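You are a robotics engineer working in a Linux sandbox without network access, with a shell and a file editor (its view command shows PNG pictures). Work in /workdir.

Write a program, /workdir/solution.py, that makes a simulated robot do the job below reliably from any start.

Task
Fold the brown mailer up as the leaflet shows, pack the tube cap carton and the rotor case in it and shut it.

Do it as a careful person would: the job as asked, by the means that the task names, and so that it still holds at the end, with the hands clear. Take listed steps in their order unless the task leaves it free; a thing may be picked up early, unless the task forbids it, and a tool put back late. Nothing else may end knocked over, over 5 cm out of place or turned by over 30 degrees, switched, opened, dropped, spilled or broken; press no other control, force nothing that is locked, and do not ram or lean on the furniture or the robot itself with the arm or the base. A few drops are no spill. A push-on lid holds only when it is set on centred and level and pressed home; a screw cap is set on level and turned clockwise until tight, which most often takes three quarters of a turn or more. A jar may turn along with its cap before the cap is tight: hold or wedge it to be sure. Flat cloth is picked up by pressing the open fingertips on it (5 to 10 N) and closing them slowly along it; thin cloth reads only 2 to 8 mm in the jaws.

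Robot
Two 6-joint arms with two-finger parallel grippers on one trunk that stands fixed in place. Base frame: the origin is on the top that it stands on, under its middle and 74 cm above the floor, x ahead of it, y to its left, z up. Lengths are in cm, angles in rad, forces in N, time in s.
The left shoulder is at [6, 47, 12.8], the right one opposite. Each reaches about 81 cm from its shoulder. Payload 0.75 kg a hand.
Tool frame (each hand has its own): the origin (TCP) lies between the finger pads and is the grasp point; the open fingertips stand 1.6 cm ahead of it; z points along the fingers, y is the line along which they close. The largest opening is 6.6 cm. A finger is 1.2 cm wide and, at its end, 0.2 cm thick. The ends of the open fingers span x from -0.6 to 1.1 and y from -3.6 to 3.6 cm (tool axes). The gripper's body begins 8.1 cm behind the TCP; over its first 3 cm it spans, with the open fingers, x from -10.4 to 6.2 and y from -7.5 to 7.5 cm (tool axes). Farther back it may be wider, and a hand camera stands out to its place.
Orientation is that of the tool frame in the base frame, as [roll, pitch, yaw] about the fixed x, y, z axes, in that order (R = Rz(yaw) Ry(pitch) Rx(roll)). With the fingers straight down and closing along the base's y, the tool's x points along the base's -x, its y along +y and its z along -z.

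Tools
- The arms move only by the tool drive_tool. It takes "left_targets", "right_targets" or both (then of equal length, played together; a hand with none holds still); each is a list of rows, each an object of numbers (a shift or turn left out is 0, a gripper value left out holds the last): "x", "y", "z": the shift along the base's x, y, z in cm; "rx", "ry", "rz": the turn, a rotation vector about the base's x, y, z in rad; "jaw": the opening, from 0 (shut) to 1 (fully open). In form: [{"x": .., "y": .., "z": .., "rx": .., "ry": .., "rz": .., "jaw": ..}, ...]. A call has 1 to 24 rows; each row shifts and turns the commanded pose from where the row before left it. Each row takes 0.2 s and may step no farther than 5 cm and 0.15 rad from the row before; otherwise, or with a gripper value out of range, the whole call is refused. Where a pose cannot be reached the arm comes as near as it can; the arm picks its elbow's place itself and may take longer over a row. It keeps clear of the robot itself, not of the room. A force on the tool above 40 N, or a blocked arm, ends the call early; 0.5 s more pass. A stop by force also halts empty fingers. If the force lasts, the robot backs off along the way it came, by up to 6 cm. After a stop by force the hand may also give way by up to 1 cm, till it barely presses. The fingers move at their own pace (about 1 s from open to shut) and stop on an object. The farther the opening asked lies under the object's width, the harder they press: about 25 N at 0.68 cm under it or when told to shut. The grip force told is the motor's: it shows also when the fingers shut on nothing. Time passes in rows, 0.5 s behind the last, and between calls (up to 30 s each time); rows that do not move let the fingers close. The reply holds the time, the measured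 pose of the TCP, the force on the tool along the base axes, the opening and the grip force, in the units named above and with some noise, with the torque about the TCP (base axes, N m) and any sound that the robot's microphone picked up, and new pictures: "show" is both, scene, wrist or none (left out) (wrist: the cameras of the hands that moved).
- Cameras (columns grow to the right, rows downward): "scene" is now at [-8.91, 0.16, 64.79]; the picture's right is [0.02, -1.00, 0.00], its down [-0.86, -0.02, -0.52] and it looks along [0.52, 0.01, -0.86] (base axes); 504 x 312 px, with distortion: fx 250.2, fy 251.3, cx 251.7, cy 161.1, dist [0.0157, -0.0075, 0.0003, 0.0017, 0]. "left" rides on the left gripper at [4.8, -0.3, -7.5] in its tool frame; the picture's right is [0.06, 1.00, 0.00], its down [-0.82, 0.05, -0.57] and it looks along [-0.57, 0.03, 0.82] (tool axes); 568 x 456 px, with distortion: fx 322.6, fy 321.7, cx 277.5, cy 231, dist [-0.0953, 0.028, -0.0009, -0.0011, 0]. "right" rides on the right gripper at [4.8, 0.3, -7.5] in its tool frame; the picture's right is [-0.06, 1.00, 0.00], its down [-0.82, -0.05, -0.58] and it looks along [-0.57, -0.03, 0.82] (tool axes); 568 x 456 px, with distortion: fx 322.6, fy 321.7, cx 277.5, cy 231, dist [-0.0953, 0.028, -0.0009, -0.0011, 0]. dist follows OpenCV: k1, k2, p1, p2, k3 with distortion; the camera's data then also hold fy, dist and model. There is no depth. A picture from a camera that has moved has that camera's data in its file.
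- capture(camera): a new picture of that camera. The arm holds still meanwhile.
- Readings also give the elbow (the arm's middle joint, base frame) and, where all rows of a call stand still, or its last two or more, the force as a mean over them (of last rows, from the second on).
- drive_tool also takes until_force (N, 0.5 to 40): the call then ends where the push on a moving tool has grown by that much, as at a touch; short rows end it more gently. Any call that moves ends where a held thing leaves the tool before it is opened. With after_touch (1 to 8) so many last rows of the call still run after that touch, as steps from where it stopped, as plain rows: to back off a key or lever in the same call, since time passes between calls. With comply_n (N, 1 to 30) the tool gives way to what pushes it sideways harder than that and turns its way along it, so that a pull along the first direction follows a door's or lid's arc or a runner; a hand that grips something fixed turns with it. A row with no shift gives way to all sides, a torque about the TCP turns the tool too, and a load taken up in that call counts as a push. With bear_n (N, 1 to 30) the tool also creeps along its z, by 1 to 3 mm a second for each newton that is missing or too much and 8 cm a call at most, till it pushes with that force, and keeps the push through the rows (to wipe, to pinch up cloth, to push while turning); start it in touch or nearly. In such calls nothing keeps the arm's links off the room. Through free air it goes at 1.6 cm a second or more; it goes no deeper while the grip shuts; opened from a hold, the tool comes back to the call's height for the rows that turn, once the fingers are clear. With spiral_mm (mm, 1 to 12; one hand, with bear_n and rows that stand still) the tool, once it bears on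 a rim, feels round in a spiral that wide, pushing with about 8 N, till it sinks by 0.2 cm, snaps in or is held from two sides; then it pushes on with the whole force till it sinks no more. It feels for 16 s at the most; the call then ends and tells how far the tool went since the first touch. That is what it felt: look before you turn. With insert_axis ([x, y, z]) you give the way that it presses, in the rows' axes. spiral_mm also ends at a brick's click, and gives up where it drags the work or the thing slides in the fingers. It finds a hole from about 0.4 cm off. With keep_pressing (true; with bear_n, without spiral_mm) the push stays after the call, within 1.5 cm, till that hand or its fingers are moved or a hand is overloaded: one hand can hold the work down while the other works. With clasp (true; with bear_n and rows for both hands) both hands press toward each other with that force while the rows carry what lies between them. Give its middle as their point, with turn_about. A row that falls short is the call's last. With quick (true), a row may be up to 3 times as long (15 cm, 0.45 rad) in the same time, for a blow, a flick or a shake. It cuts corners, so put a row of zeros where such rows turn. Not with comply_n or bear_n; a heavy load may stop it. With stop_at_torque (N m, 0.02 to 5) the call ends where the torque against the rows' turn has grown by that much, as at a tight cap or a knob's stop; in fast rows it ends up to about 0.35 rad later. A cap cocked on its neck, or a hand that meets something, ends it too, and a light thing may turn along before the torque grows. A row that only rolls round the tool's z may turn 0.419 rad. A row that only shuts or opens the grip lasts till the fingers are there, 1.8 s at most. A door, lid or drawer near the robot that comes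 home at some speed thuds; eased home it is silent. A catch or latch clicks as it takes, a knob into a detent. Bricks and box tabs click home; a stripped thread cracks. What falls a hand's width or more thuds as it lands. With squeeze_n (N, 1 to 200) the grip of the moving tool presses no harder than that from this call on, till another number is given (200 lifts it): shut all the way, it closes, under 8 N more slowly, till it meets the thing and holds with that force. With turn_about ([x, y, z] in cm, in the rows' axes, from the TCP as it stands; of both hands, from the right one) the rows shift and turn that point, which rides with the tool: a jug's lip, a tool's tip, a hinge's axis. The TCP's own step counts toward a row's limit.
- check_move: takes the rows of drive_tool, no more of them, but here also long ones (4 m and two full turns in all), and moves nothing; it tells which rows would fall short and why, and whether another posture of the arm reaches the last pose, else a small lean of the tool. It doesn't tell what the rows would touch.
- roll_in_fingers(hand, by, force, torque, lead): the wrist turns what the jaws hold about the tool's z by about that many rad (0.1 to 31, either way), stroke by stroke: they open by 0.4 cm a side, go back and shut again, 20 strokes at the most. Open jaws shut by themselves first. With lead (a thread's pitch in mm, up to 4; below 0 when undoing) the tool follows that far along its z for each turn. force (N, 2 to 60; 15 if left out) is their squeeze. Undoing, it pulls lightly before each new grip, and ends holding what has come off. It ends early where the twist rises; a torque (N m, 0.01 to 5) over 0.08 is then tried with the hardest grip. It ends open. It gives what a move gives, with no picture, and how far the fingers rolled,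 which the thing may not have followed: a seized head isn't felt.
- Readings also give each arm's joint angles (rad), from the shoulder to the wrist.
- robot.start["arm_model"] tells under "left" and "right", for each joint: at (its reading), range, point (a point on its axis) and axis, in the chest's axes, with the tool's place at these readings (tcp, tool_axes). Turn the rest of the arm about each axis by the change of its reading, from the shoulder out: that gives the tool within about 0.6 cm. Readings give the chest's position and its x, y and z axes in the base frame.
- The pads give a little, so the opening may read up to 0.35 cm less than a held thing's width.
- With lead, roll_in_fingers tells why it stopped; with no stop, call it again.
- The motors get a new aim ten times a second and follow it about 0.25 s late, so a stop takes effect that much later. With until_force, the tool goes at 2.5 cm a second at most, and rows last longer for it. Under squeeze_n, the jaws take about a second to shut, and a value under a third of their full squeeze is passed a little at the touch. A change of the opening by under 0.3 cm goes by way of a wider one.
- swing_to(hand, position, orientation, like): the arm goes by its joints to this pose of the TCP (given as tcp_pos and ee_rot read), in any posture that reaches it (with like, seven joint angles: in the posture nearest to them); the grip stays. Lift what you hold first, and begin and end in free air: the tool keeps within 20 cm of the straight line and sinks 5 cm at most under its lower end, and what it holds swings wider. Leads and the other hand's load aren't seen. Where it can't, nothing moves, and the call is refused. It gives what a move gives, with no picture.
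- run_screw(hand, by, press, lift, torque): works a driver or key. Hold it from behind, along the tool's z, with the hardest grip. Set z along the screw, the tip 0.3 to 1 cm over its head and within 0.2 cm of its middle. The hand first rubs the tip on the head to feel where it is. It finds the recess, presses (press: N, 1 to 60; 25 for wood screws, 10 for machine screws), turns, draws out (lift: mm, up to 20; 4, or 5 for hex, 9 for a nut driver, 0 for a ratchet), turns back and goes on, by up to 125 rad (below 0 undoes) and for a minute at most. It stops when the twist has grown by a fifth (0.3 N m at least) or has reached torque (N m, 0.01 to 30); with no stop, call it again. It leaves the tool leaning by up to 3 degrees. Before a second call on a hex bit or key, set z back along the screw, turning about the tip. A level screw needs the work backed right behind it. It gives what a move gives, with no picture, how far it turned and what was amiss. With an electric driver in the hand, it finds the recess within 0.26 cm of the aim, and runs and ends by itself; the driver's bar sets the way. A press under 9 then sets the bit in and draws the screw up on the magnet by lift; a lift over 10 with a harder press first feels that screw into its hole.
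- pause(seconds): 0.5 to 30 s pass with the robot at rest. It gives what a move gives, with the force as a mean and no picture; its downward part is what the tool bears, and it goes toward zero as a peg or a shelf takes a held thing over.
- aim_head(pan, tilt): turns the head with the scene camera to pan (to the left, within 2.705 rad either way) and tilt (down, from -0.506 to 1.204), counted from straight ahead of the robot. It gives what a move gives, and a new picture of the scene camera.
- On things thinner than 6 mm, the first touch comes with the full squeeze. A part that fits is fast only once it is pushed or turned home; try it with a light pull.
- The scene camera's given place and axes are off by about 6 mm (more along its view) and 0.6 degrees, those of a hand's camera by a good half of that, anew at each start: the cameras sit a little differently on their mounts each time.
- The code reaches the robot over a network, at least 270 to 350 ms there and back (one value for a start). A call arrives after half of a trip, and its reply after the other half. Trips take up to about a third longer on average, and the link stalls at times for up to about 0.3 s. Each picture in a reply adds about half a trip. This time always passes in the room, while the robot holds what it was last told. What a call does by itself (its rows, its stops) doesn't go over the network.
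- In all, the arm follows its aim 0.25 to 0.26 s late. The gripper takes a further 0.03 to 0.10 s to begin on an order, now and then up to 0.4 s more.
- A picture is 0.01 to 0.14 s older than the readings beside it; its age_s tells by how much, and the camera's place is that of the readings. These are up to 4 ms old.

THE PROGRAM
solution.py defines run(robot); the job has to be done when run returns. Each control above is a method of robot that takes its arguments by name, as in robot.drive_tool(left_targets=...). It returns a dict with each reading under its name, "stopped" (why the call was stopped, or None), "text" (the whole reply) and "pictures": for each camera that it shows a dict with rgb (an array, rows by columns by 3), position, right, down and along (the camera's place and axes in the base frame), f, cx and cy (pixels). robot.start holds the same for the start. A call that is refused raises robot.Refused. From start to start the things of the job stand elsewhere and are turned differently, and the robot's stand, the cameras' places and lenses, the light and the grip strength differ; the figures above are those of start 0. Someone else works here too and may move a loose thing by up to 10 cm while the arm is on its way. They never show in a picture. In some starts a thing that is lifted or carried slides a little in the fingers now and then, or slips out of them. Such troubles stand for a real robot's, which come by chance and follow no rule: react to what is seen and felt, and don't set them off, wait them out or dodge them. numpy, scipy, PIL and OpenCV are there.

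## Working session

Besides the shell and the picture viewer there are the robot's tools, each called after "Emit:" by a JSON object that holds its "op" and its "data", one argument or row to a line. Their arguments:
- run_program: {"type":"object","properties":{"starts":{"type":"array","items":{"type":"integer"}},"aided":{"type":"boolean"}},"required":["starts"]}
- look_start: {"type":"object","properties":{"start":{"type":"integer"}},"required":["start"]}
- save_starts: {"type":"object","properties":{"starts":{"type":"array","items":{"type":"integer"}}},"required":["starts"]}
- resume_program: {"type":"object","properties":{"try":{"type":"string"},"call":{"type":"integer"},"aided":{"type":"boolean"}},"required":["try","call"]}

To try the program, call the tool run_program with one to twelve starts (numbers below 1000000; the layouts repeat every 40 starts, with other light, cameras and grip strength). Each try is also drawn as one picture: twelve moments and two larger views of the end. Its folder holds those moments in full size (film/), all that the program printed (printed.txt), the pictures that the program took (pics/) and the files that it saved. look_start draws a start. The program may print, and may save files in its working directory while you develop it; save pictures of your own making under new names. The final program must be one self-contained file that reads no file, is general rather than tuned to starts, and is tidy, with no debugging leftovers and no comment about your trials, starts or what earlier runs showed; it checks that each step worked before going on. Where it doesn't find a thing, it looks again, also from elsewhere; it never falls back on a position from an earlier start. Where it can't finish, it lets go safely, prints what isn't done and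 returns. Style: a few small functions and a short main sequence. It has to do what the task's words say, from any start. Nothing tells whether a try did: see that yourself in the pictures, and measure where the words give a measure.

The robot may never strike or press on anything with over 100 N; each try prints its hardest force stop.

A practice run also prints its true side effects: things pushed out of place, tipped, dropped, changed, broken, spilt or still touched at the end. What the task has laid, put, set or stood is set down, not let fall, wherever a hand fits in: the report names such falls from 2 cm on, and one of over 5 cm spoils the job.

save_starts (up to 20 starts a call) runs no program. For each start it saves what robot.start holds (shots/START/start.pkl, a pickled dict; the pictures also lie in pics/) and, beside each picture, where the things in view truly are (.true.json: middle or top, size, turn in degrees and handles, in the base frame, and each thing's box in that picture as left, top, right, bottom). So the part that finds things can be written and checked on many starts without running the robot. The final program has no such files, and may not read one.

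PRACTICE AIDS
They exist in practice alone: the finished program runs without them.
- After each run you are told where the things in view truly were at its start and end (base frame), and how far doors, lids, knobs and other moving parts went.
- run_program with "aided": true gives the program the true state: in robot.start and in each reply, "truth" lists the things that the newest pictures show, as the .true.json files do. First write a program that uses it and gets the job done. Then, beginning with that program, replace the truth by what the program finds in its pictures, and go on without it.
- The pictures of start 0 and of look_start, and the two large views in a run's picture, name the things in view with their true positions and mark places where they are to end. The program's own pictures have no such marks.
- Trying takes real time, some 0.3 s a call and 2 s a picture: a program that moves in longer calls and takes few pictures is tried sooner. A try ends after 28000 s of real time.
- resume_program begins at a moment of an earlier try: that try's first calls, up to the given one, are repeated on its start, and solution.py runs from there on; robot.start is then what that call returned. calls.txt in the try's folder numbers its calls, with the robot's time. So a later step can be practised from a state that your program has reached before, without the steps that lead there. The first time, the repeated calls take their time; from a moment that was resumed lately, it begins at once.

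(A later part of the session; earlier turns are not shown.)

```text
truly, at the end (base frame, cm): brown mailer right wall top middle [26.9, 8.3, 6.0], turned to 95.0 degrees (shut 90.0, open 0.0); brown mailer left wall top middle [25.9, -7.7, 6.1], turned to 89.9 degrees (shut 90.0, open 0.0); brown mailer right outer wall middle [27.0, 8.6, 3.1], turned to 89.5 degrees (shut 90.0, open 0.0); brown mailer right lid wing middle [26.8, 7.5, 3.7], turned to 89.3 degrees (shut 90.0, open 0.0); brown mailer right inner wall middle [26.9, 7.9, 3.1], turned to 84.3 degrees (shut 90.0, open 0.0); brown mailer left outer wall middle [25.8, -8.0, 3.1], turned to 89.5 degrees (shut 90.0, open 0.0); brown mailer left lid wing middle [25.8, -6.8, 3.7], turned to 92.6 degrees (shut 90.0, open 0.0); brown mailer left inner wall middle [25.9, -7.3, 3.2], turned to 89.4 degrees (shut 90.0, open 0.0); brown mailer lid middle [26.4, 0.3, 5.8], turned to 91.4 degrees (shut 90.0, open 0.0); brown mailer tuck flap middle [31.3, 0.0, 3.0], turned to 88.1 degrees (shut 90.0, open 0.0); brown mailer front wall middle [31.6, 0.0, 3.1], turned to 89.2 degrees (shut 90.0, open 0.0); brown mailer back wall middle [21.3, 0.6, 3.1], turned to 91.2 degrees (shut 90.0, open 0.0)
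truly, parts that move: brown mailer right front ear turns from 90 (shut) to 0 (open) degrees: -0 at the start, -2 to 145.2 on the way, 89.5 at the end; brown mailer right outer wall turns from 90 (shut) to 0 (open) degrees: -0 at the start, -0.2 to 90.4 on the way, 89.5 at the end; brown mailer right wall top turns from 90 (shut) to 0 (open) degrees: -0 at the start, -1.8 to 97.9 on the way, 95 at the end; brown mailer right inner wall turns from 90 (shut) to 0 (open) degrees: -0 at the start, -0 to 97.3 on the way, 84.3 at the end; brown mailer front wall turns from 90 (shut) to 0 (open) degrees: 0 at the start, 0 to 124.8 on the way, 89.2 at the end; brown mailer right back ear turns from 90 (shut) to 0 (open) degrees: 0 at the start, -3.8 to 146.6 on the way, 89.5 at the end; brown mailer back wall turns from 90 (shut) to 0 (open) degrees: -0 at the start, -0.1 to 91.2 on the way, 91.2 at the end; brown mailer right lid wing turns from 90 (shut) to 0 (open) degrees: 0 at the start, -0.2 to 172 on the way, 89.3 at the end
The mailer is folded, packed and shut.

start 134: the program ran to its end; ended at 1059 s after 343 calls; force stops 0; side effects: none; picture: runs/093_start134/film.png
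truly, at the start (base frame, cm): brown mailer middle [23.1, 2.1, 0.2], turned 123.0 degrees; tube cap carton middle [24.4, 36.1, 0.9], turned 9.0 degrees; brown mailer inside top [22.7, 1.9, 0.3], turned 123.0 degrees; rotor case middle [5.0, -33.6, 0.9], turned 49.0 degrees; brown mailer left inner wall middle [32.7, -12.9, 0.2], turned to -0.0 degrees (shut 90.0, open 0.0); brown mailer left wall top middle [31.0, -10.2, 0.2], turned to -0.0 degrees (shut 90.0, open 0.0); brown mailer left outer wall middle [29.2, -7.4, 0.2], turned to -0.0 degrees (shut 90.0, open 0.0); brown mailer left front ear middle [35.3, -2.2, 0.2], turned to -0.0 degrees (shut 90.0, open 0.0); brown mailer left back ear middle [21.9, -10.8, 0.2], turned to 0.0 degrees (shut 90.0, open 0.0); brown mailer left lid wing middle [14.6, -14.5, 0.2], turned to 0.0 degrees (shut 90.0, open 0.0); brown mailer front wall middle [29.8, 6.5, 0.2], turned to 0.0 degrees (shut 90.0, open 0.0); brown mailer back wall middle [16.2, -2.3, 0.2], turned to -0.0 degrees (shut 90.0, open 0.0); brown mailer right front ear middle [24.2, 15.0, 0.2], turned to -0.0 degrees (shut 90.0, open 0.0); brown mailer right outer wall middle [16.9, 11.6, 0.2], turned to -0.0 degrees (shut 90.0, open 0.0); brown mailer lid middle [9.6, -6.6, 0.2], turned to -0.0 degrees (shut 90.0, open 0.0); brown mailer right wall top middle [15.2, 14.3, 0.2], turned to -0.0 degrees (shut 90.0, open 0.0)
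truly, at the end (base frame, cm): brown mailer left wall top middle [24.9, -8.2, 6.0], turned to 92.6 degrees (shut 90.0, open 0.0); brown mailer right wall top middle [25.6, 7.9, 6.0], turned to 94.5 degrees (shut 90.0, open 0.0); brown mailer left outer wall middle [24.9, -8.5, 3.1], turned to 89.5 degrees (shut 90.0, open 0.0); brown mailer right outer wall middle [25.6, 8.2, 3.1], turned to 89.6 degrees (shut 90.0, open 0.0); brown mailer left lid wing middle [24.8, -7.3, 3.7], turned to 90.5 degrees (shut 90.0, open 0.0); brown mailer left inner wall middle [24.9, -7.8, 3.2], turned to 86.7 degrees (shut 90.0, open 0.0); brown mailer right lid wing middle [25.4, 7.0, 3.7], turned to 90.7 degrees (shut 90.0, open 0.0); brown mailer right inner wall middle [25.6, 7.5, 3.1], turned to 84.8 degrees (shut 90.0, open 0.0); brown mailer lid middle [25.2, -0.2, 5.8], turned to 91.5 degrees (shut 90.0, open 0.0); brown mailer front wall middle [30.4, -0.4, 3.1], turned to 89.2 degrees (shut 90.0, open 0.0); brown mailer tuck flap middle [30.1, -0.4, 3.0], turned to 88.1 degrees (shut 90.0, open 0.0); brown mailer back wall middle [20.2, 0.1, 3.1], turned to 91.1 degrees (shut 90.0, open 0.0)
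truly, parts that move: brown mailer left inner wall turns from 90 (shut) to 0 (open) degrees: -0 at the start, -0 to 109.6 on the way, 86.7 at the end; brown mailer left wall top turns from 90 (shut) to 0 (open) degrees: -0 at the start, -1.5 to 98.7 on the way, 92.6 at the end; brown mailer left outer wall turns from 90 (shut) to 0 (open) degrees: -0 at the start, -0.9 to 90.4 on the way, 89.5 at the end; brown mailer left front ear turns from 90 (shut) to 0 (open) degrees: -0 at the start, -0.7 to 146 on the way, 89.4 at the end; brown mailer left back ear turns from 90 (shut) to 0 (open) degrees: 0 at the start, -5.2 to 145.9 on the way, 89.4 at the end; brown mailer left lid wing turns from 90 (shut) to 0 (open) degrees: 0 at the start, -0.5 to 171.5 on the way, 90.5 at the end; brown mailer front wall turns from 90 (shut) to 0 (open) degrees: 0 at the start, 0 to 124 on the way, 89.2 at the end; brown mailer back wall turns from 90 (shut) to 0 (open) degrees: -0 at the start, -0.3 to 91.1 on the way, 91.1 at the end
crease_front_wall (right): it did not take.
The mailer is folded, packed and shut.

start 136: the program ran to its end; ended at 1305 s after 430 calls; force stops 0; side effects: none; picture: runs/093_start136/film.png
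truly, at the start (base frame, cm): brown mailer middle [20.3, 2.5, 0.2], turned 67.0 degrees; tube cap carton middle [15.6, 34.1, 0.9], turned -115.0 degrees; brown mailer inside top [19.9, 2.6, 0.3], turned 67.0 degrees; rotor case middle [12.9, -31.9, 0.9], turned -129.0 degrees; brown mailer right inner wall middle [27.3, 18.8, 0.2], turned to -0.0 degrees (shut 90.0, open 0.0); brown mailer right wall top middle [26.0, 15.9, 0.2], turned to -0.0 degrees (shut 90.0, open 0.0); brown mailer right front ear middle [31.6, 8.8, 0.2], turned to -0.0 degrees (shut 90.0, open 0.0); brown mailer right outer wall middle [24.7, 12.9, 0.2], turned to -0.0 degrees (shut 90.0, open 0.0); brown mailer left front ear middle [23.6, -10.1, 0.2], turned to -0.0 degrees (shut 90.0, open 0.0); brown mailer front wall middle [27.7, -0.7, 0.2], turned to 0.0 degrees (shut 90.0, open 0.0); brown mailer right back ear middle [17.0, 15.0, 0.2], turned to 0.0 degrees (shut 90.0, open 0.0); brown mailer left outer wall middle [15.9, -7.9, 0.2], turned to -0.0 degrees (shut 90.0, open 0.0); brown mailer left wall top middle [14.6, -10.9, 0.2], turned to -0.0 degrees (shut 90.0, open 0.0); brown mailer left inner wall middle [13.4, -13.9, 0.2], turned to -0.0 degrees (shut 90.0, open 0.0); brown mailer right lid wing middle [9.2, 17.4, 0.2], turned to 0.0 degrees (shut 90.0, open 0.0); brown mailer back wall middle [12.8, 5.7, 0.2], turned to -0.0 degrees (shut 90.0, open 0.0)
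truly, at the end (base frame, cm): brown mailer left wall top middle [25.7, -9.0, 6.1], turned to 86.6 degrees (shut 90.0, open 0.0); brown mailer right wall top middle [26.3, 7.1, 6.0], turned to 95.0 degrees (shut 90.0, open 0.0); brown mailer left outer wall middle [25.7, -9.3, 3.1], turned to 89.5 degrees (shut 90.0, open 0.0); brown mailer left inner wall middle [25.8, -8.6, 3.2], turned to 92.7 degrees (shut 90.0, open 0.0); brown mailer left lid wing middle [25.6, -8.0, 3.7], turned to 93.0 degrees (shut 90.0, open 0.0); brown mailer right outer wall middle [26.4, 7.4, 3.1], turned to 89.5 degrees (shut 90.0, open 0.0); brown mailer right lid wing middle [26.1, 6.1, 3.7], turned to 92.7 degrees (shut 90.0, open 0.0); brown mailer right inner wall middle [26.3, 6.7, 3.1], turned to 84.3 degrees (shut 90.0, open 0.0); brown mailer lid middle [26.0, -1.0, 5.8], turned to 91.9 degrees (shut 90.0, open 0.0); brown mailer front wall middle [31.2, -1.1, 3.1], turned to 89.8 degrees (shut 90.0, open 0.0); brown mailer tuck flap middle [30.9, -1.1, 3.0], turned to 87.6 degrees (shut 90.0, open 0.0); brown mailer back wall middle [20.9, -0.8, 3.1], turned to 90.7 degrees (shut 90.0, open 0.0)
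truly, parts that move: brown mailer right inner wall turns from 90 (shut) to 0 (open) degrees: -0 at the start, -0 to 100.2 on the way, 84.3 at the end; brown mailer right wall top turns from 90 (shut) to 0 (open) degrees: -0 at the start, -2.7 to 98.4 on the way, 95 at the end; brown mailer right front ear turns from 90 (shut) to 0 (open) degrees: -0 at the start, -0.6 to 144.5 on the way, 89.4 at the end; brown mailer right outer wall turns from 90 (shut) to 0 (open) degrees: -0 at the start, -0.2 to 90.4 on the way, 89.5 at the end; brown mailer left front ear turns from 90 (shut) to 0 (open) degrees: -0 at the start, -1.1 to 144.9 on the way, 89.4 at the end; brown mailer front wall turns from 90 (shut) to 0 (open) degrees: 0 at the start, 0 to 123.1 on the way, 89.8 at the end; brown mailer right back ear turns from 90 (shut) to 0 (open) degrees: 0 at the start, -3.8 to 145.5 on the way, 89.4 at the end; brown mailer left outer wall turns from 90 (shut) to 0 (open) degrees: -0 at the start, -0.4 to 90.4 on the way, 89.5 at the end
crease_front_wall (right): it did not take.
crease_front_wall (right): it did not take.
crease_front_wall (right): it did not take.
crease_front_wall (right): it did not take.
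crease_front_wall (right): it did not take.
The mailer is folded, packed and shut.

start 137: the program ran to its end; ended at 1020 s after 323 calls; force stops 1, the hardest at 40 N; side effects: none; picture: runs/093_start137/film.png
truly, at the start (base frame, cm): brown mailer middle [25.1, -6.9, 0.2], turned 57.0 degrees; tube cap carton middle [24.7, 17.6, 0.9], turned 112.0 degrees; brown mailer inside top [24.8, -6.6, 0.3], turned 57.0 degrees; rotor case middle [25.1, -46.6, 0.9], turned 21.0 degrees; brown mailer right wall top middle [33.1, 5.4, 0.2], turned to -0.0 degrees (shut 90.0, open 0.0); brown mailer right outer wall middle [31.3, 2.6, 0.2], turned to -0.0 degrees (shut 90.0, open 0.0); brown mailer right inner wall middle [34.9, 8.0, 0.2], turned to -0.0 degrees (shut 90.0, open 0.0); brown mailer right front ear middle [37.4, -2.6, 0.2], turned to -0.0 degrees (shut 90.0, open 0.0); brown mailer right back ear middle [24.1, 6.1, 0.2], turned to 0.0 degrees (shut 90.0, open 0.0); brown mailer front wall middle [31.9, -11.3, 0.2], turned to 0.0 degrees (shut 90.0, open 0.0); brown mailer back wall middle [18.3, -2.4, 0.2], turned to -0.0 degrees (shut 90.0, open 0.0); brown mailer right lid wing middle [16.8, 9.8, 0.2], turned to 0.0 degrees (shut 90.0, open 0.0); brown mailer lid middle [11.7, 1.9, 0.2], turned to -0.0 degrees (shut 90.0, open 0.0); brown mailer left front ear middle [26.2, -19.8, 0.2], turned to -0.0 degrees (shut 90.0, open 0.0); brown mailer left outer wall middle [19.0, -16.3, 0.2], turned to -0.0 degrees (shut 90.0, open 0.0); brown mailer left back ear middle [12.9, -11.1, 0.2], turned to 0.0 degrees (shut 90.0, open 0.0)
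truly, at the end (base frame, cm): brown mailer left wall top middle [25.2, -8.4, 6.1], turned to 88.4 degrees (shut 90.0, open 0.0); brown mailer right wall top middle [26.2, 7.7, 6.1], turned to 85.8 degrees (shut 90.0, open 0.0); brown mailer left outer wall middle [25.2, -8.7, 3.1], turned to 89.5 degrees (shut 90.0, open 0.0); brown mailer left inner wall middle [25.3, -8.0, 3.2], turned to 90.9 degrees (shut 90.0, open 0.0); brown mailer left lid wing middle [25.1, -7.4, 3.7], turned to 92.8 degrees (shut 90.0, open 0.0); brown mailer right outer wall middle [26.2, 8.0, 3.1], turned to 89.5 degrees (shut 90.0, open 0.0); brown mailer right inner wall middle [26.2, 7.3, 3.2], turned to 93.5 degrees (shut 90.0, open 0.0); brown mailer right lid wing middle [26.0, 6.8, 3.7], turned to 91.6 degrees (shut 90.0, open 0.0); brown mailer lid middle [25.6, -0.4, 5.8], turned to 91.7 degrees (shut 90.0, open 0.0); brown mailer front wall middle [30.9, -0.7, 3.1], turned to 89.4 degrees (shut 90.0, open 0.0); brown mailer tuck flap middle [30.6, -0.6, 3.0], turned to 87.8 degrees (shut 90.0, open 0.0); brown mailer back wall middle [20.6, -0.1, 3.1], turned to 90.9 degrees (shut 90.0, open 0.0)
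truly, parts that move: brown mailer right wall top turns from 90 (shut) to 0 (open) degrees: -0 at the start, -2 to 97.8 on the way, 85.8 at the end; brown mailer right outer wall turns from 90 (shut) to 0 (open) degrees: -0 at the start, -0.2 to 90.4 on the way, 89.5 at the end; brown mailer right inner wall turns from 90 (shut) to 0 (open) degrees: -0 at the start, -0 to 110.8 on the way, 93.5 at the end; brown mailer right front ear turns from 90 (shut) to 0 (open) degrees: -0 at the start, -4.5 to 139.6 on the way, 89.8 at the end; brown mailer right back ear turns from 90 (shut) to 0 (open) degrees: 0 at the start, -3.9 to 139.6 on the way, 89.4 at the end; brown mailer front wall turns from 90 (shut) to 0 (open) degrees: 0 at the start, 0 to 123.9 on the way, 89.4 at the end; brown mailer back wall turns from 90 (shut) to 0 (open) degrees: -0 at the start, -0.1 to 91.3 on the way, 90.9 at the end; brown mailer right lid wing turns from 90 (shut) to 0 (open) degrees: 0 at the start, -0.4 to 172 on the way, 91.6 at the end
The mailer is folded, packed and shut.

start 178: the program ran to its end; ended at 974 s after 311 calls; force stops 0; side effects: none; picture: runs/093_start178/film.png
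truly, at the start (base frame, cm): brown mailer middle [24.1, -10.9, 0.2], turned 91.0 degrees; tube cap carton middle [27.4, 29.0, 0.9], turned 154.0 degrees; brown mailer inside top [23.7, -10.9, 0.3], turned 91.0 degrees; rotor case middle [27.5, -38.4, 0.9], turned -137.0 degrees; brown mailer right front ear middle [31.8, -0.4, 0.2], turned to -0.0 degrees (shut 90.0, open 0.0); brown mailer right outer wall middle [23.8, 0.4, 0.2], turned to -0.0 degrees (shut 90.0, open 0.0); brown mailer right wall top middle [23.7, 3.7, 0.2], turned to -0.0 degrees (shut 90.0, open 0.0); brown mailer right inner wall middle [23.7, 6.9, 0.2], turned to -0.0 degrees (shut 90.0, open 0.0); brown mailer front wall middle [32.2, -10.7, 0.2], turned to 0.0 degrees (shut 90.0, open 0.0); brown mailer right back ear middle [15.9, -0.8, 0.2], turned to 0.0 degrees (shut 90.0, open 0.0); brown mailer left front ear middle [32.3, -20.9, 0.2], turned to -0.0 degrees (shut 90.0, open 0.0); brown mailer left inner wall middle [24.5, -28.6, 0.2], turned to -0.0 degrees (shut 90.0, open 0.0); brown mailer back wall middle [16.0, -11.1, 0.2], turned to -0.0 degrees (shut 90.0, open 0.0); brown mailer left wall top middle [24.5, -25.4, 0.2], turned to -0.0 degrees (shut 90.0, open 0.0); brown mailer left outer wall middle [24.4, -22.2, 0.2], turned to -0.0 degrees (shut 90.0, open 0.0); brown mailer right lid wing middle [7.8, -1.9, 0.2], turned to 0.0 degrees (shut 90.0, open 0.0)
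truly, at the end (base frame, cm): brown mailer left wall top middle [25.6, -8.2, 6.1], turned to 88.6 degrees (shut 90.0, open 0.0); brown mailer right wall top middle [25.9, 7.8, 6.0], turned to 94.9 degrees (shut 90.0, open 0.0); brown mailer left outer wall middle [25.6, -8.5, 3.1], turned to 89.5 degrees (shut 90.0, open 0.0); brown mailer right outer wall middle [25.9, 8.2, 3.1], turned to 89.6 degrees (shut 90.0, open 0.0); brown mailer left lid wing middle [25.5, -7.4, 3.7], turned to 89.7 degrees (shut 90.0, open 0.0); brown mailer left inner wall middle [25.6, -7.8, 3.2], turned to 90.7 degrees (shut 90.0, open 0.0); brown mailer right lid wing middle [25.7, 7.1, 3.7], turned to 88.9 degrees (shut 90.0, open 0.0); brown mailer right inner wall middle [25.9, 7.5, 3.1], turned to 84.4 degrees (shut 90.0, open 0.0); brown mailer lid middle [25.7, -0.2, 5.8], turned to 91.5 degrees (shut 90.0, open 0.0); brown mailer front wall middle [30.9, -0.3, 3.1], turned to 89.2 degrees (shut 90.0, open 0.0); brown mailer tuck flap middle [30.6, -0.3, 3.0], turned to 88.0 degrees (shut 90.0, open 0.0); brown mailer back wall middle [20.7, -0.1, 3.1], turned to 91.1 degrees (shut 90.0, open 0.0)
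truly, parts that move: brown mailer right front ear turns from 90 (shut) to 0 (open) degrees: -0 at the start, -0.5 to 145.7 on the way, 89.5 at the end; brown mailer right outer wall turns from 90 (shut) to 0 (open) degrees: -0 at the start, -0.2 to 90.4 on the way, 89.6 at the end; brown mailer right wall top turns from 90 (shut) to 0 (open) degrees: -0 at the start, -2.2 to 99.1 on the way, 94.9 at the end; brown mailer right inner wall turns from 90 (shut) to 0 (open) degrees: -0 at the start, -0 to 103.6 on the way, 84.4 at the end; brown mailer front wall turns from 90 (shut) to 0 (open) degrees: 0 at the start, 0 to 124.1 on the way, 89.2 at the end; brown mailer right back ear turns from 90 (shut) to 0 (open) degrees: 0 at the start, -4.5 to 140.7 on the way, 89.5 at the end; brown mailer left front ear turns from 90 (shut) to 0 (open) degrees: -0 at the start, -0.5 to 145.7 on the way, 89.4 at the end; brown mailer left inner wall turns from 90 (shut) to 0 (open) degrees: -0 at the start, -0 to 107.5 on the way, 90.7 at the end
The mailer is folded, packed and shut.

start 139: the program ran to its end; ended at 1009 s after 321 calls; force stops 0; side effects: none; picture: runs/093_start139/film.png
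truly, at the start (base frame, cm): brown mailer middle [13.2, 2.3, 0.2], turned 92.0 degrees; tube cap carton middle [18.2, 34.1, 0.9], turned -81.0 degrees; brown mailer inside top [12.8, 2.2, 0.3], turned 92.0 degrees; rotor case middle [7.0, -33.0, 0.9], turned 152.0 degrees; brown mailer left front ear middle [21.5, -7.7, 0.2], turned to -0.0 degrees (shut 90.0, open 0.0); brown mailer right front ear middle [20.7, 12.8, 0.2], turned to -0.0 degrees (shut 90.0, open 0.0); brown mailer front wall middle [21.2, 2.6, 0.2], turned to 0.0 degrees (shut 90.0, open 0.0); brown mailer left outer wall middle [13.6, -9.0, 0.2], turned to -0.0 degrees (shut 90.0, open 0.0); brown mailer left wall top middle [13.7, -12.3, 0.2], turned to -0.0 degrees (shut 90.0, open 0.0); brown mailer left inner wall middle [13.8, -15.5, 0.2], turned to -0.0 degrees (shut 90.0, open 0.0); brown mailer right wall top middle [12.6, 16.8, 0.2], turned to -0.0 degrees (shut 90.0, open 0.0); brown mailer right inner wall middle [12.5, 20.0, 0.2], turned to -0.0 degrees (shut 90.0, open 0.0); brown mailer right outer wall middle [12.7, 13.5, 0.2], turned to -0.0 degrees (shut 90.0, open 0.0); brown mailer left back ear middle [5.6, -8.3, 0.2], turned to 0.0 degrees (shut 90.0, open 0.0); brown mailer back wall middle [5.0, 1.9, 0.2], turned to -0.0 degrees (shut 90.0, open 0.0); brown mailer right back ear middle [4.8, 12.2, 0.2], turned to 0.0 degrees (shut 90.0, open 0.0)
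truly, at the end (base frame, cm): brown mailer left wall top middle [25.0, -8.4, 6.0], turned to 91.3 degrees (shut 90.0, open 0.0); brown mailer right wall top middle [26.2, 7.6, 6.0], turned to 94.8 degrees (shut 90.0, open 0.0); brown mailer left outer wall middle [25.0, -8.7, 3.1], turned to 89.5 degrees (shut 90.0, open 0.0); brown mailer right outer wall middle [26.3, 8.0, 3.1], turned to 89.6 degrees (shut 90.0, open 0.0); brown mailer left lid wing middle [25.0, -7.5, 3.7], turned to 90.0 degrees (shut 90.0, open 0.0); brown mailer left inner wall middle [25.0, -8.0, 3.2], turned to 88.0 degrees (shut 90.0, open 0.0); brown mailer right lid wing middle [26.1, 6.8, 3.7], turned to 89.6 degrees (shut 90.0, open 0.0); brown mailer right inner wall middle [26.2, 7.2, 3.1], turned to 84.5 degrees (shut 90.0, open 0.0); brown mailer lid middle [25.6, -0.4, 5.8], turned to 91.5 degrees (shut 90.0, open 0.0); brown mailer front wall middle [30.8, -0.8, 3.1], turned to 89.2 degrees (shut 90.0, open 0.0); brown mailer tuck flap middle [30.5, -0.7, 3.0], turned to 88.1 degrees (shut 90.0, open 0.0); brown mailer back wall middle [20.6, 0.0, 3.1], turned to 91.1 degrees (shut 90.0, open 0.0)
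truly, parts that move: brown mailer left front ear turns from 90 (shut) to 0 (open) degrees: -0 at the start, -0 to 146.1 on the way, 89.4 at the end; brown mailer right front ear turns from 90 (shut) to 0 (open) degrees: -0 at the start, -0 to 144.7 on the way, 89.8 at the end; brown mailer front wall turns from 90 (shut) to 0 (open) degrees: 0 at the start, 0 to 121.2 on the way, 89.2 at the end; brown mailer left outer wall turns from 90 (shut) to 0 (open) degrees: -0 at the start, -0.2 to 90.4 on the way, 89.5 at the end; brown mailer left wall top turns from 90 (shut) to 0 (open) degrees: -0 at the start, -0.6 to 101.8 on the way, 91.3 at the end; brown mailer left inner wall turns from 90 (shut) to 0 (open) degrees: -0 at the start, -0 to 108.3 on the way, 88 at the end; brown mailer right wall top turns from 90 (shut) to 0 (open) degrees: -0 at the start, -2.6 to 97.6 on the way, 94.8 at the end; brown mailer right inner wall turns from 90 (shut) to 0 (open) degrees: -0 at the start, -0 to 110.9 on the way, 84.5 at the end
The mailer is folded, packed and shut.

start 185: the program ran to its end; ended at 991 s after 320 calls; force stops 0; side effects: none; picture: runs/093_start185/film.png
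truly, at the start (base frame, cm): brown mailer middle [23.4, 3.7, 0.2], turned 76.0 degrees; tube cap carton middle [1.4, 23.2, 0.9], turned -107.0 degrees; brown mailer inside top [23.0, 3.8, 0.3], turned 76.0 degrees; rotor case middle [4.2, -16.1, 0.9], turned -4.0 degrees; brown mailer left front ear middle [28.7, -8.1, 0.2], turned to -0.0 degrees (shut 90.0, open 0.0); brown mailer front wall middle [31.2, 1.8, 0.2], turned to 0.0 degrees (shut 90.0, open 0.0); brown mailer left outer wall middle [20.7, -7.3, 0.2], turned to -0.0 degrees (shut 90.0, open 0.0); brown mailer left wall top middle [20.0, -10.5, 0.2], turned to -0.0 degrees (shut 90.0, open 0.0); brown mailer left inner wall middle [19.2, -13.6, 0.2], turned to -0.0 degrees (shut 90.0, open 0.0); brown mailer right front ear middle [33.5, 11.8, 0.2], turned to -0.0 degrees (shut 90.0, open 0.0); brown mailer right inner wall middle [27.6, 21.0, 0.2], turned to -0.0 degrees (shut 90.0, open 0.0); brown mailer right wall top middle [26.8, 17.9, 0.2], turned to -0.0 degrees (shut 90.0, open 0.0); brown mailer right outer wall middle [26.0, 14.7, 0.2], turned to -0.0 degrees (shut 90.0, open 0.0); brown mailer left back ear middle [13.3, -4.4, 0.2], turned to 0.0 degrees (shut 90.0, open 0.0); brown mailer back wall middle [15.5, 5.6, 0.2], turned to -0.0 degrees (shut 90.0, open 0.0); brown mailer right back ear middle [18.1, 15.5, 0.2], turned to 0.0 degrees (shut 90.0, open 0.0)
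truly, at the end (base frame, cm): brown mailer left wall top middle [25.5, -8.4, 6.1], turned to 89.0 degrees (shut 90.0, open 0.0); brown mailer right wall top middle [25.9, 7.6, 6.0], turned to 94.9 degrees (shut 90.0, open 0.0); brown mailer left outer wall middle [25.5, -8.8, 3.1], turned to 89.5 degrees (shut 90.0, open 0.0); brown mailer right outer wall middle [25.9, 7.9, 3.1], turned to 89.6 degrees (shut 90.0, open 0.0); brown mailer left lid wing middle [25.4, -7.5, 3.7], turned to 92.1 degrees (shut 90.0, open 0.0); brown mailer left inner wall middle [25.5, -8.1, 3.2], turned to 90.3 degrees (shut 90.0, open 0.0); brown mailer right lid wing middle [25.7, 6.7, 3.7], turned to 91.7 degrees (shut 90.0, open 0.0); brown mailer right inner wall middle [25.9, 7.2, 3.1], turned to 84.4 degrees (shut 90.0, open 0.0); brown mailer lid middle [25.7, -0.4, 5.8], turned to 91.6 degrees (shut 90.0, open 0.0); brown mailer front wall middle [30.9, -0.5, 3.1], turned to 89.5 degrees (shut 90.0, open 0.0); brown mailer tuck flap middle [30.6, -0.5, 3.0], turned to 88.0 degrees (shut 90.0, open 0.0); brown mailer back wall middle [20.6, -0.3, 3.1], turned to 90.9 degrees (shut 90.0, open 0.0)
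truly, parts that move: brown mailer left front ear turns from 90 (shut) to 0 (open) degrees: -0 at the start, -0.6 to 144.6 on the way, 89.4 at the end; brown mailer front wall turns from 90 (shut) to 0 (open) degrees: 0 at the start, 0 to 124.7 on the way, 89.5 at the end; brown mailer left outer wall turns from 90 (shut) to 0 (open) degrees: -0 at the start, -3.2 to 90.5 on the way, 89.5 at the end; brown mailer left wall top turns from 90 (shut) to 0 (open) degrees: -0 at the start, -2 to 96.5 on the way, 89 at the end; brown mailer left inner wall turns from 90 (shut) to 0 (open) degrees: -0 at the start, -0 to 103.3 on the way, 90.3 at the end; brown mailer right front ear turns from 90 (shut) to 0 (open) degrees: -0 at the start, -0.6 to 145.2 on the way, 89.4 at the end; brown mailer right inner wall turns from 90 (shut) to 0 (open) degrees: -0 at the start, -0 to 106.9 on the way, 84.4 at the end; brown mailer right wall top turns from 90 (shut) to 0 (open) degrees: -0 at the start, -0.7 to 103.5 on the way, 94.9 at the end
crease_inner_wall (left): the right hand missed its grip.
The mailer is folded, packed and shut.
```

```bash
cd /workdir; ls runs | tail -15; ls runs/093_start125 runs/093_start125/pics | head -100; cat runs/093_start125/printed.txt; cmp solution.py v/final_091.py && echo same
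```

```text
092_start156
092_start164
093_start122
093_start125
093_start127
093_start129
093_start134
093_start136
093_start137
093_start139
093_start160
093_start161
093_start178
093_start185
x98
runs/093_start125:
calls.txt
film
film.png
pics
printed.txt
solution.py

runs/093_start125/pics:
000_left.json
000_left.png
000_right.json
000_right.png
000_scene.json
000_scene.png
001_scene.json
001_scene.png
005_left.json
005_left.png
005_right.json
005_right.png
005_scene.json
005_scene.png
006_left.json
006_left.png
006_right.json
006_right.png
006_scene.json
006_scene.png
007_left.json
007_left.png
007_right.json
007_right.png
007_scene.json
007_scene.png
008_left.json
008_left.png
008_right.json
008_right.png
008_scene.json
008_scene.png
009_left.json
009_left.png
009_right.json
009_right.png
009_scene.json
009_scene.png
010_left.json
010_left.png
010_right.json
010_right.png
010_scene.json
010_scene.png
011_left.json
011_left.png
011_right.json
011_right.png
011_scene.json
011_scene.png
014_left.json
014_left.png
014_right.json
014_right.png
014_scene.json
014_scene.png
015_left.json
015_left.png
015_right.json
015_right.png
015_scene.json
015_scene.png
016_left.json
016_left.png
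016_right.json
016_right.png
016_scene.json
016_scene.png
017_left.json
017_left.png
020_right.json
020_right.png
029_left.json
029_left.png
029_right.json
029_right.png
029_scene.json
029_scene.png
030_left.json
030_left.png
050_left.json
050_left.png
050_right.json
050_right.png
050_scene.json
050_scene.png
051_left.json
051_left.png
051_right.json
051_right.png
051_scene.json
crease_wing (left): it did not take.
crease_wing (left): it did not take.
crease_wing (left): it did not take.
crease_wing (left): it did not take.
crease_wing (left): it did not take.
crease_wing (left): it did not take.
crease_wing (left): it did not take.
crease_wing (left): it did not take.
fold_back_wall (left): the left hand missed its grip.
fold_back_wall (left): the left hand missed its grip.
fold_back_wall (left): the left hand missed its grip.
fold_back_wall (left): the left hand missed its grip.
fold_back_wall (left): the left hand missed its grip.
fold_back_wall (left): the left hand missed its grip.
fold_back_wall (left): the left hand missed its grip.
fold_back_wall (left): the left hand missed its grip.
fold_back_wall (left): the left hand missed its grip.
fold_back_wall (left): the left hand missed its grip.
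Stopped: fold_back_wall (left) keeps failing. Not done: fold_back_wall (left), fold_ears (left), fold_ears (right), raise_side (left), roll_side (left), raise_side (right), roll_side (right), fold_flap (left), fold_wing (left), fold_wing (right), pack (carton), pack (case), shut_lid (right)
same
```

Emit:
{"op": "save_starts", "data": {
  "starts": [125]
}}

```text
shots/125: start.pkl, pics/000_scene.true.json, pics/000_right.true.json, pics/000_left.true.json
```

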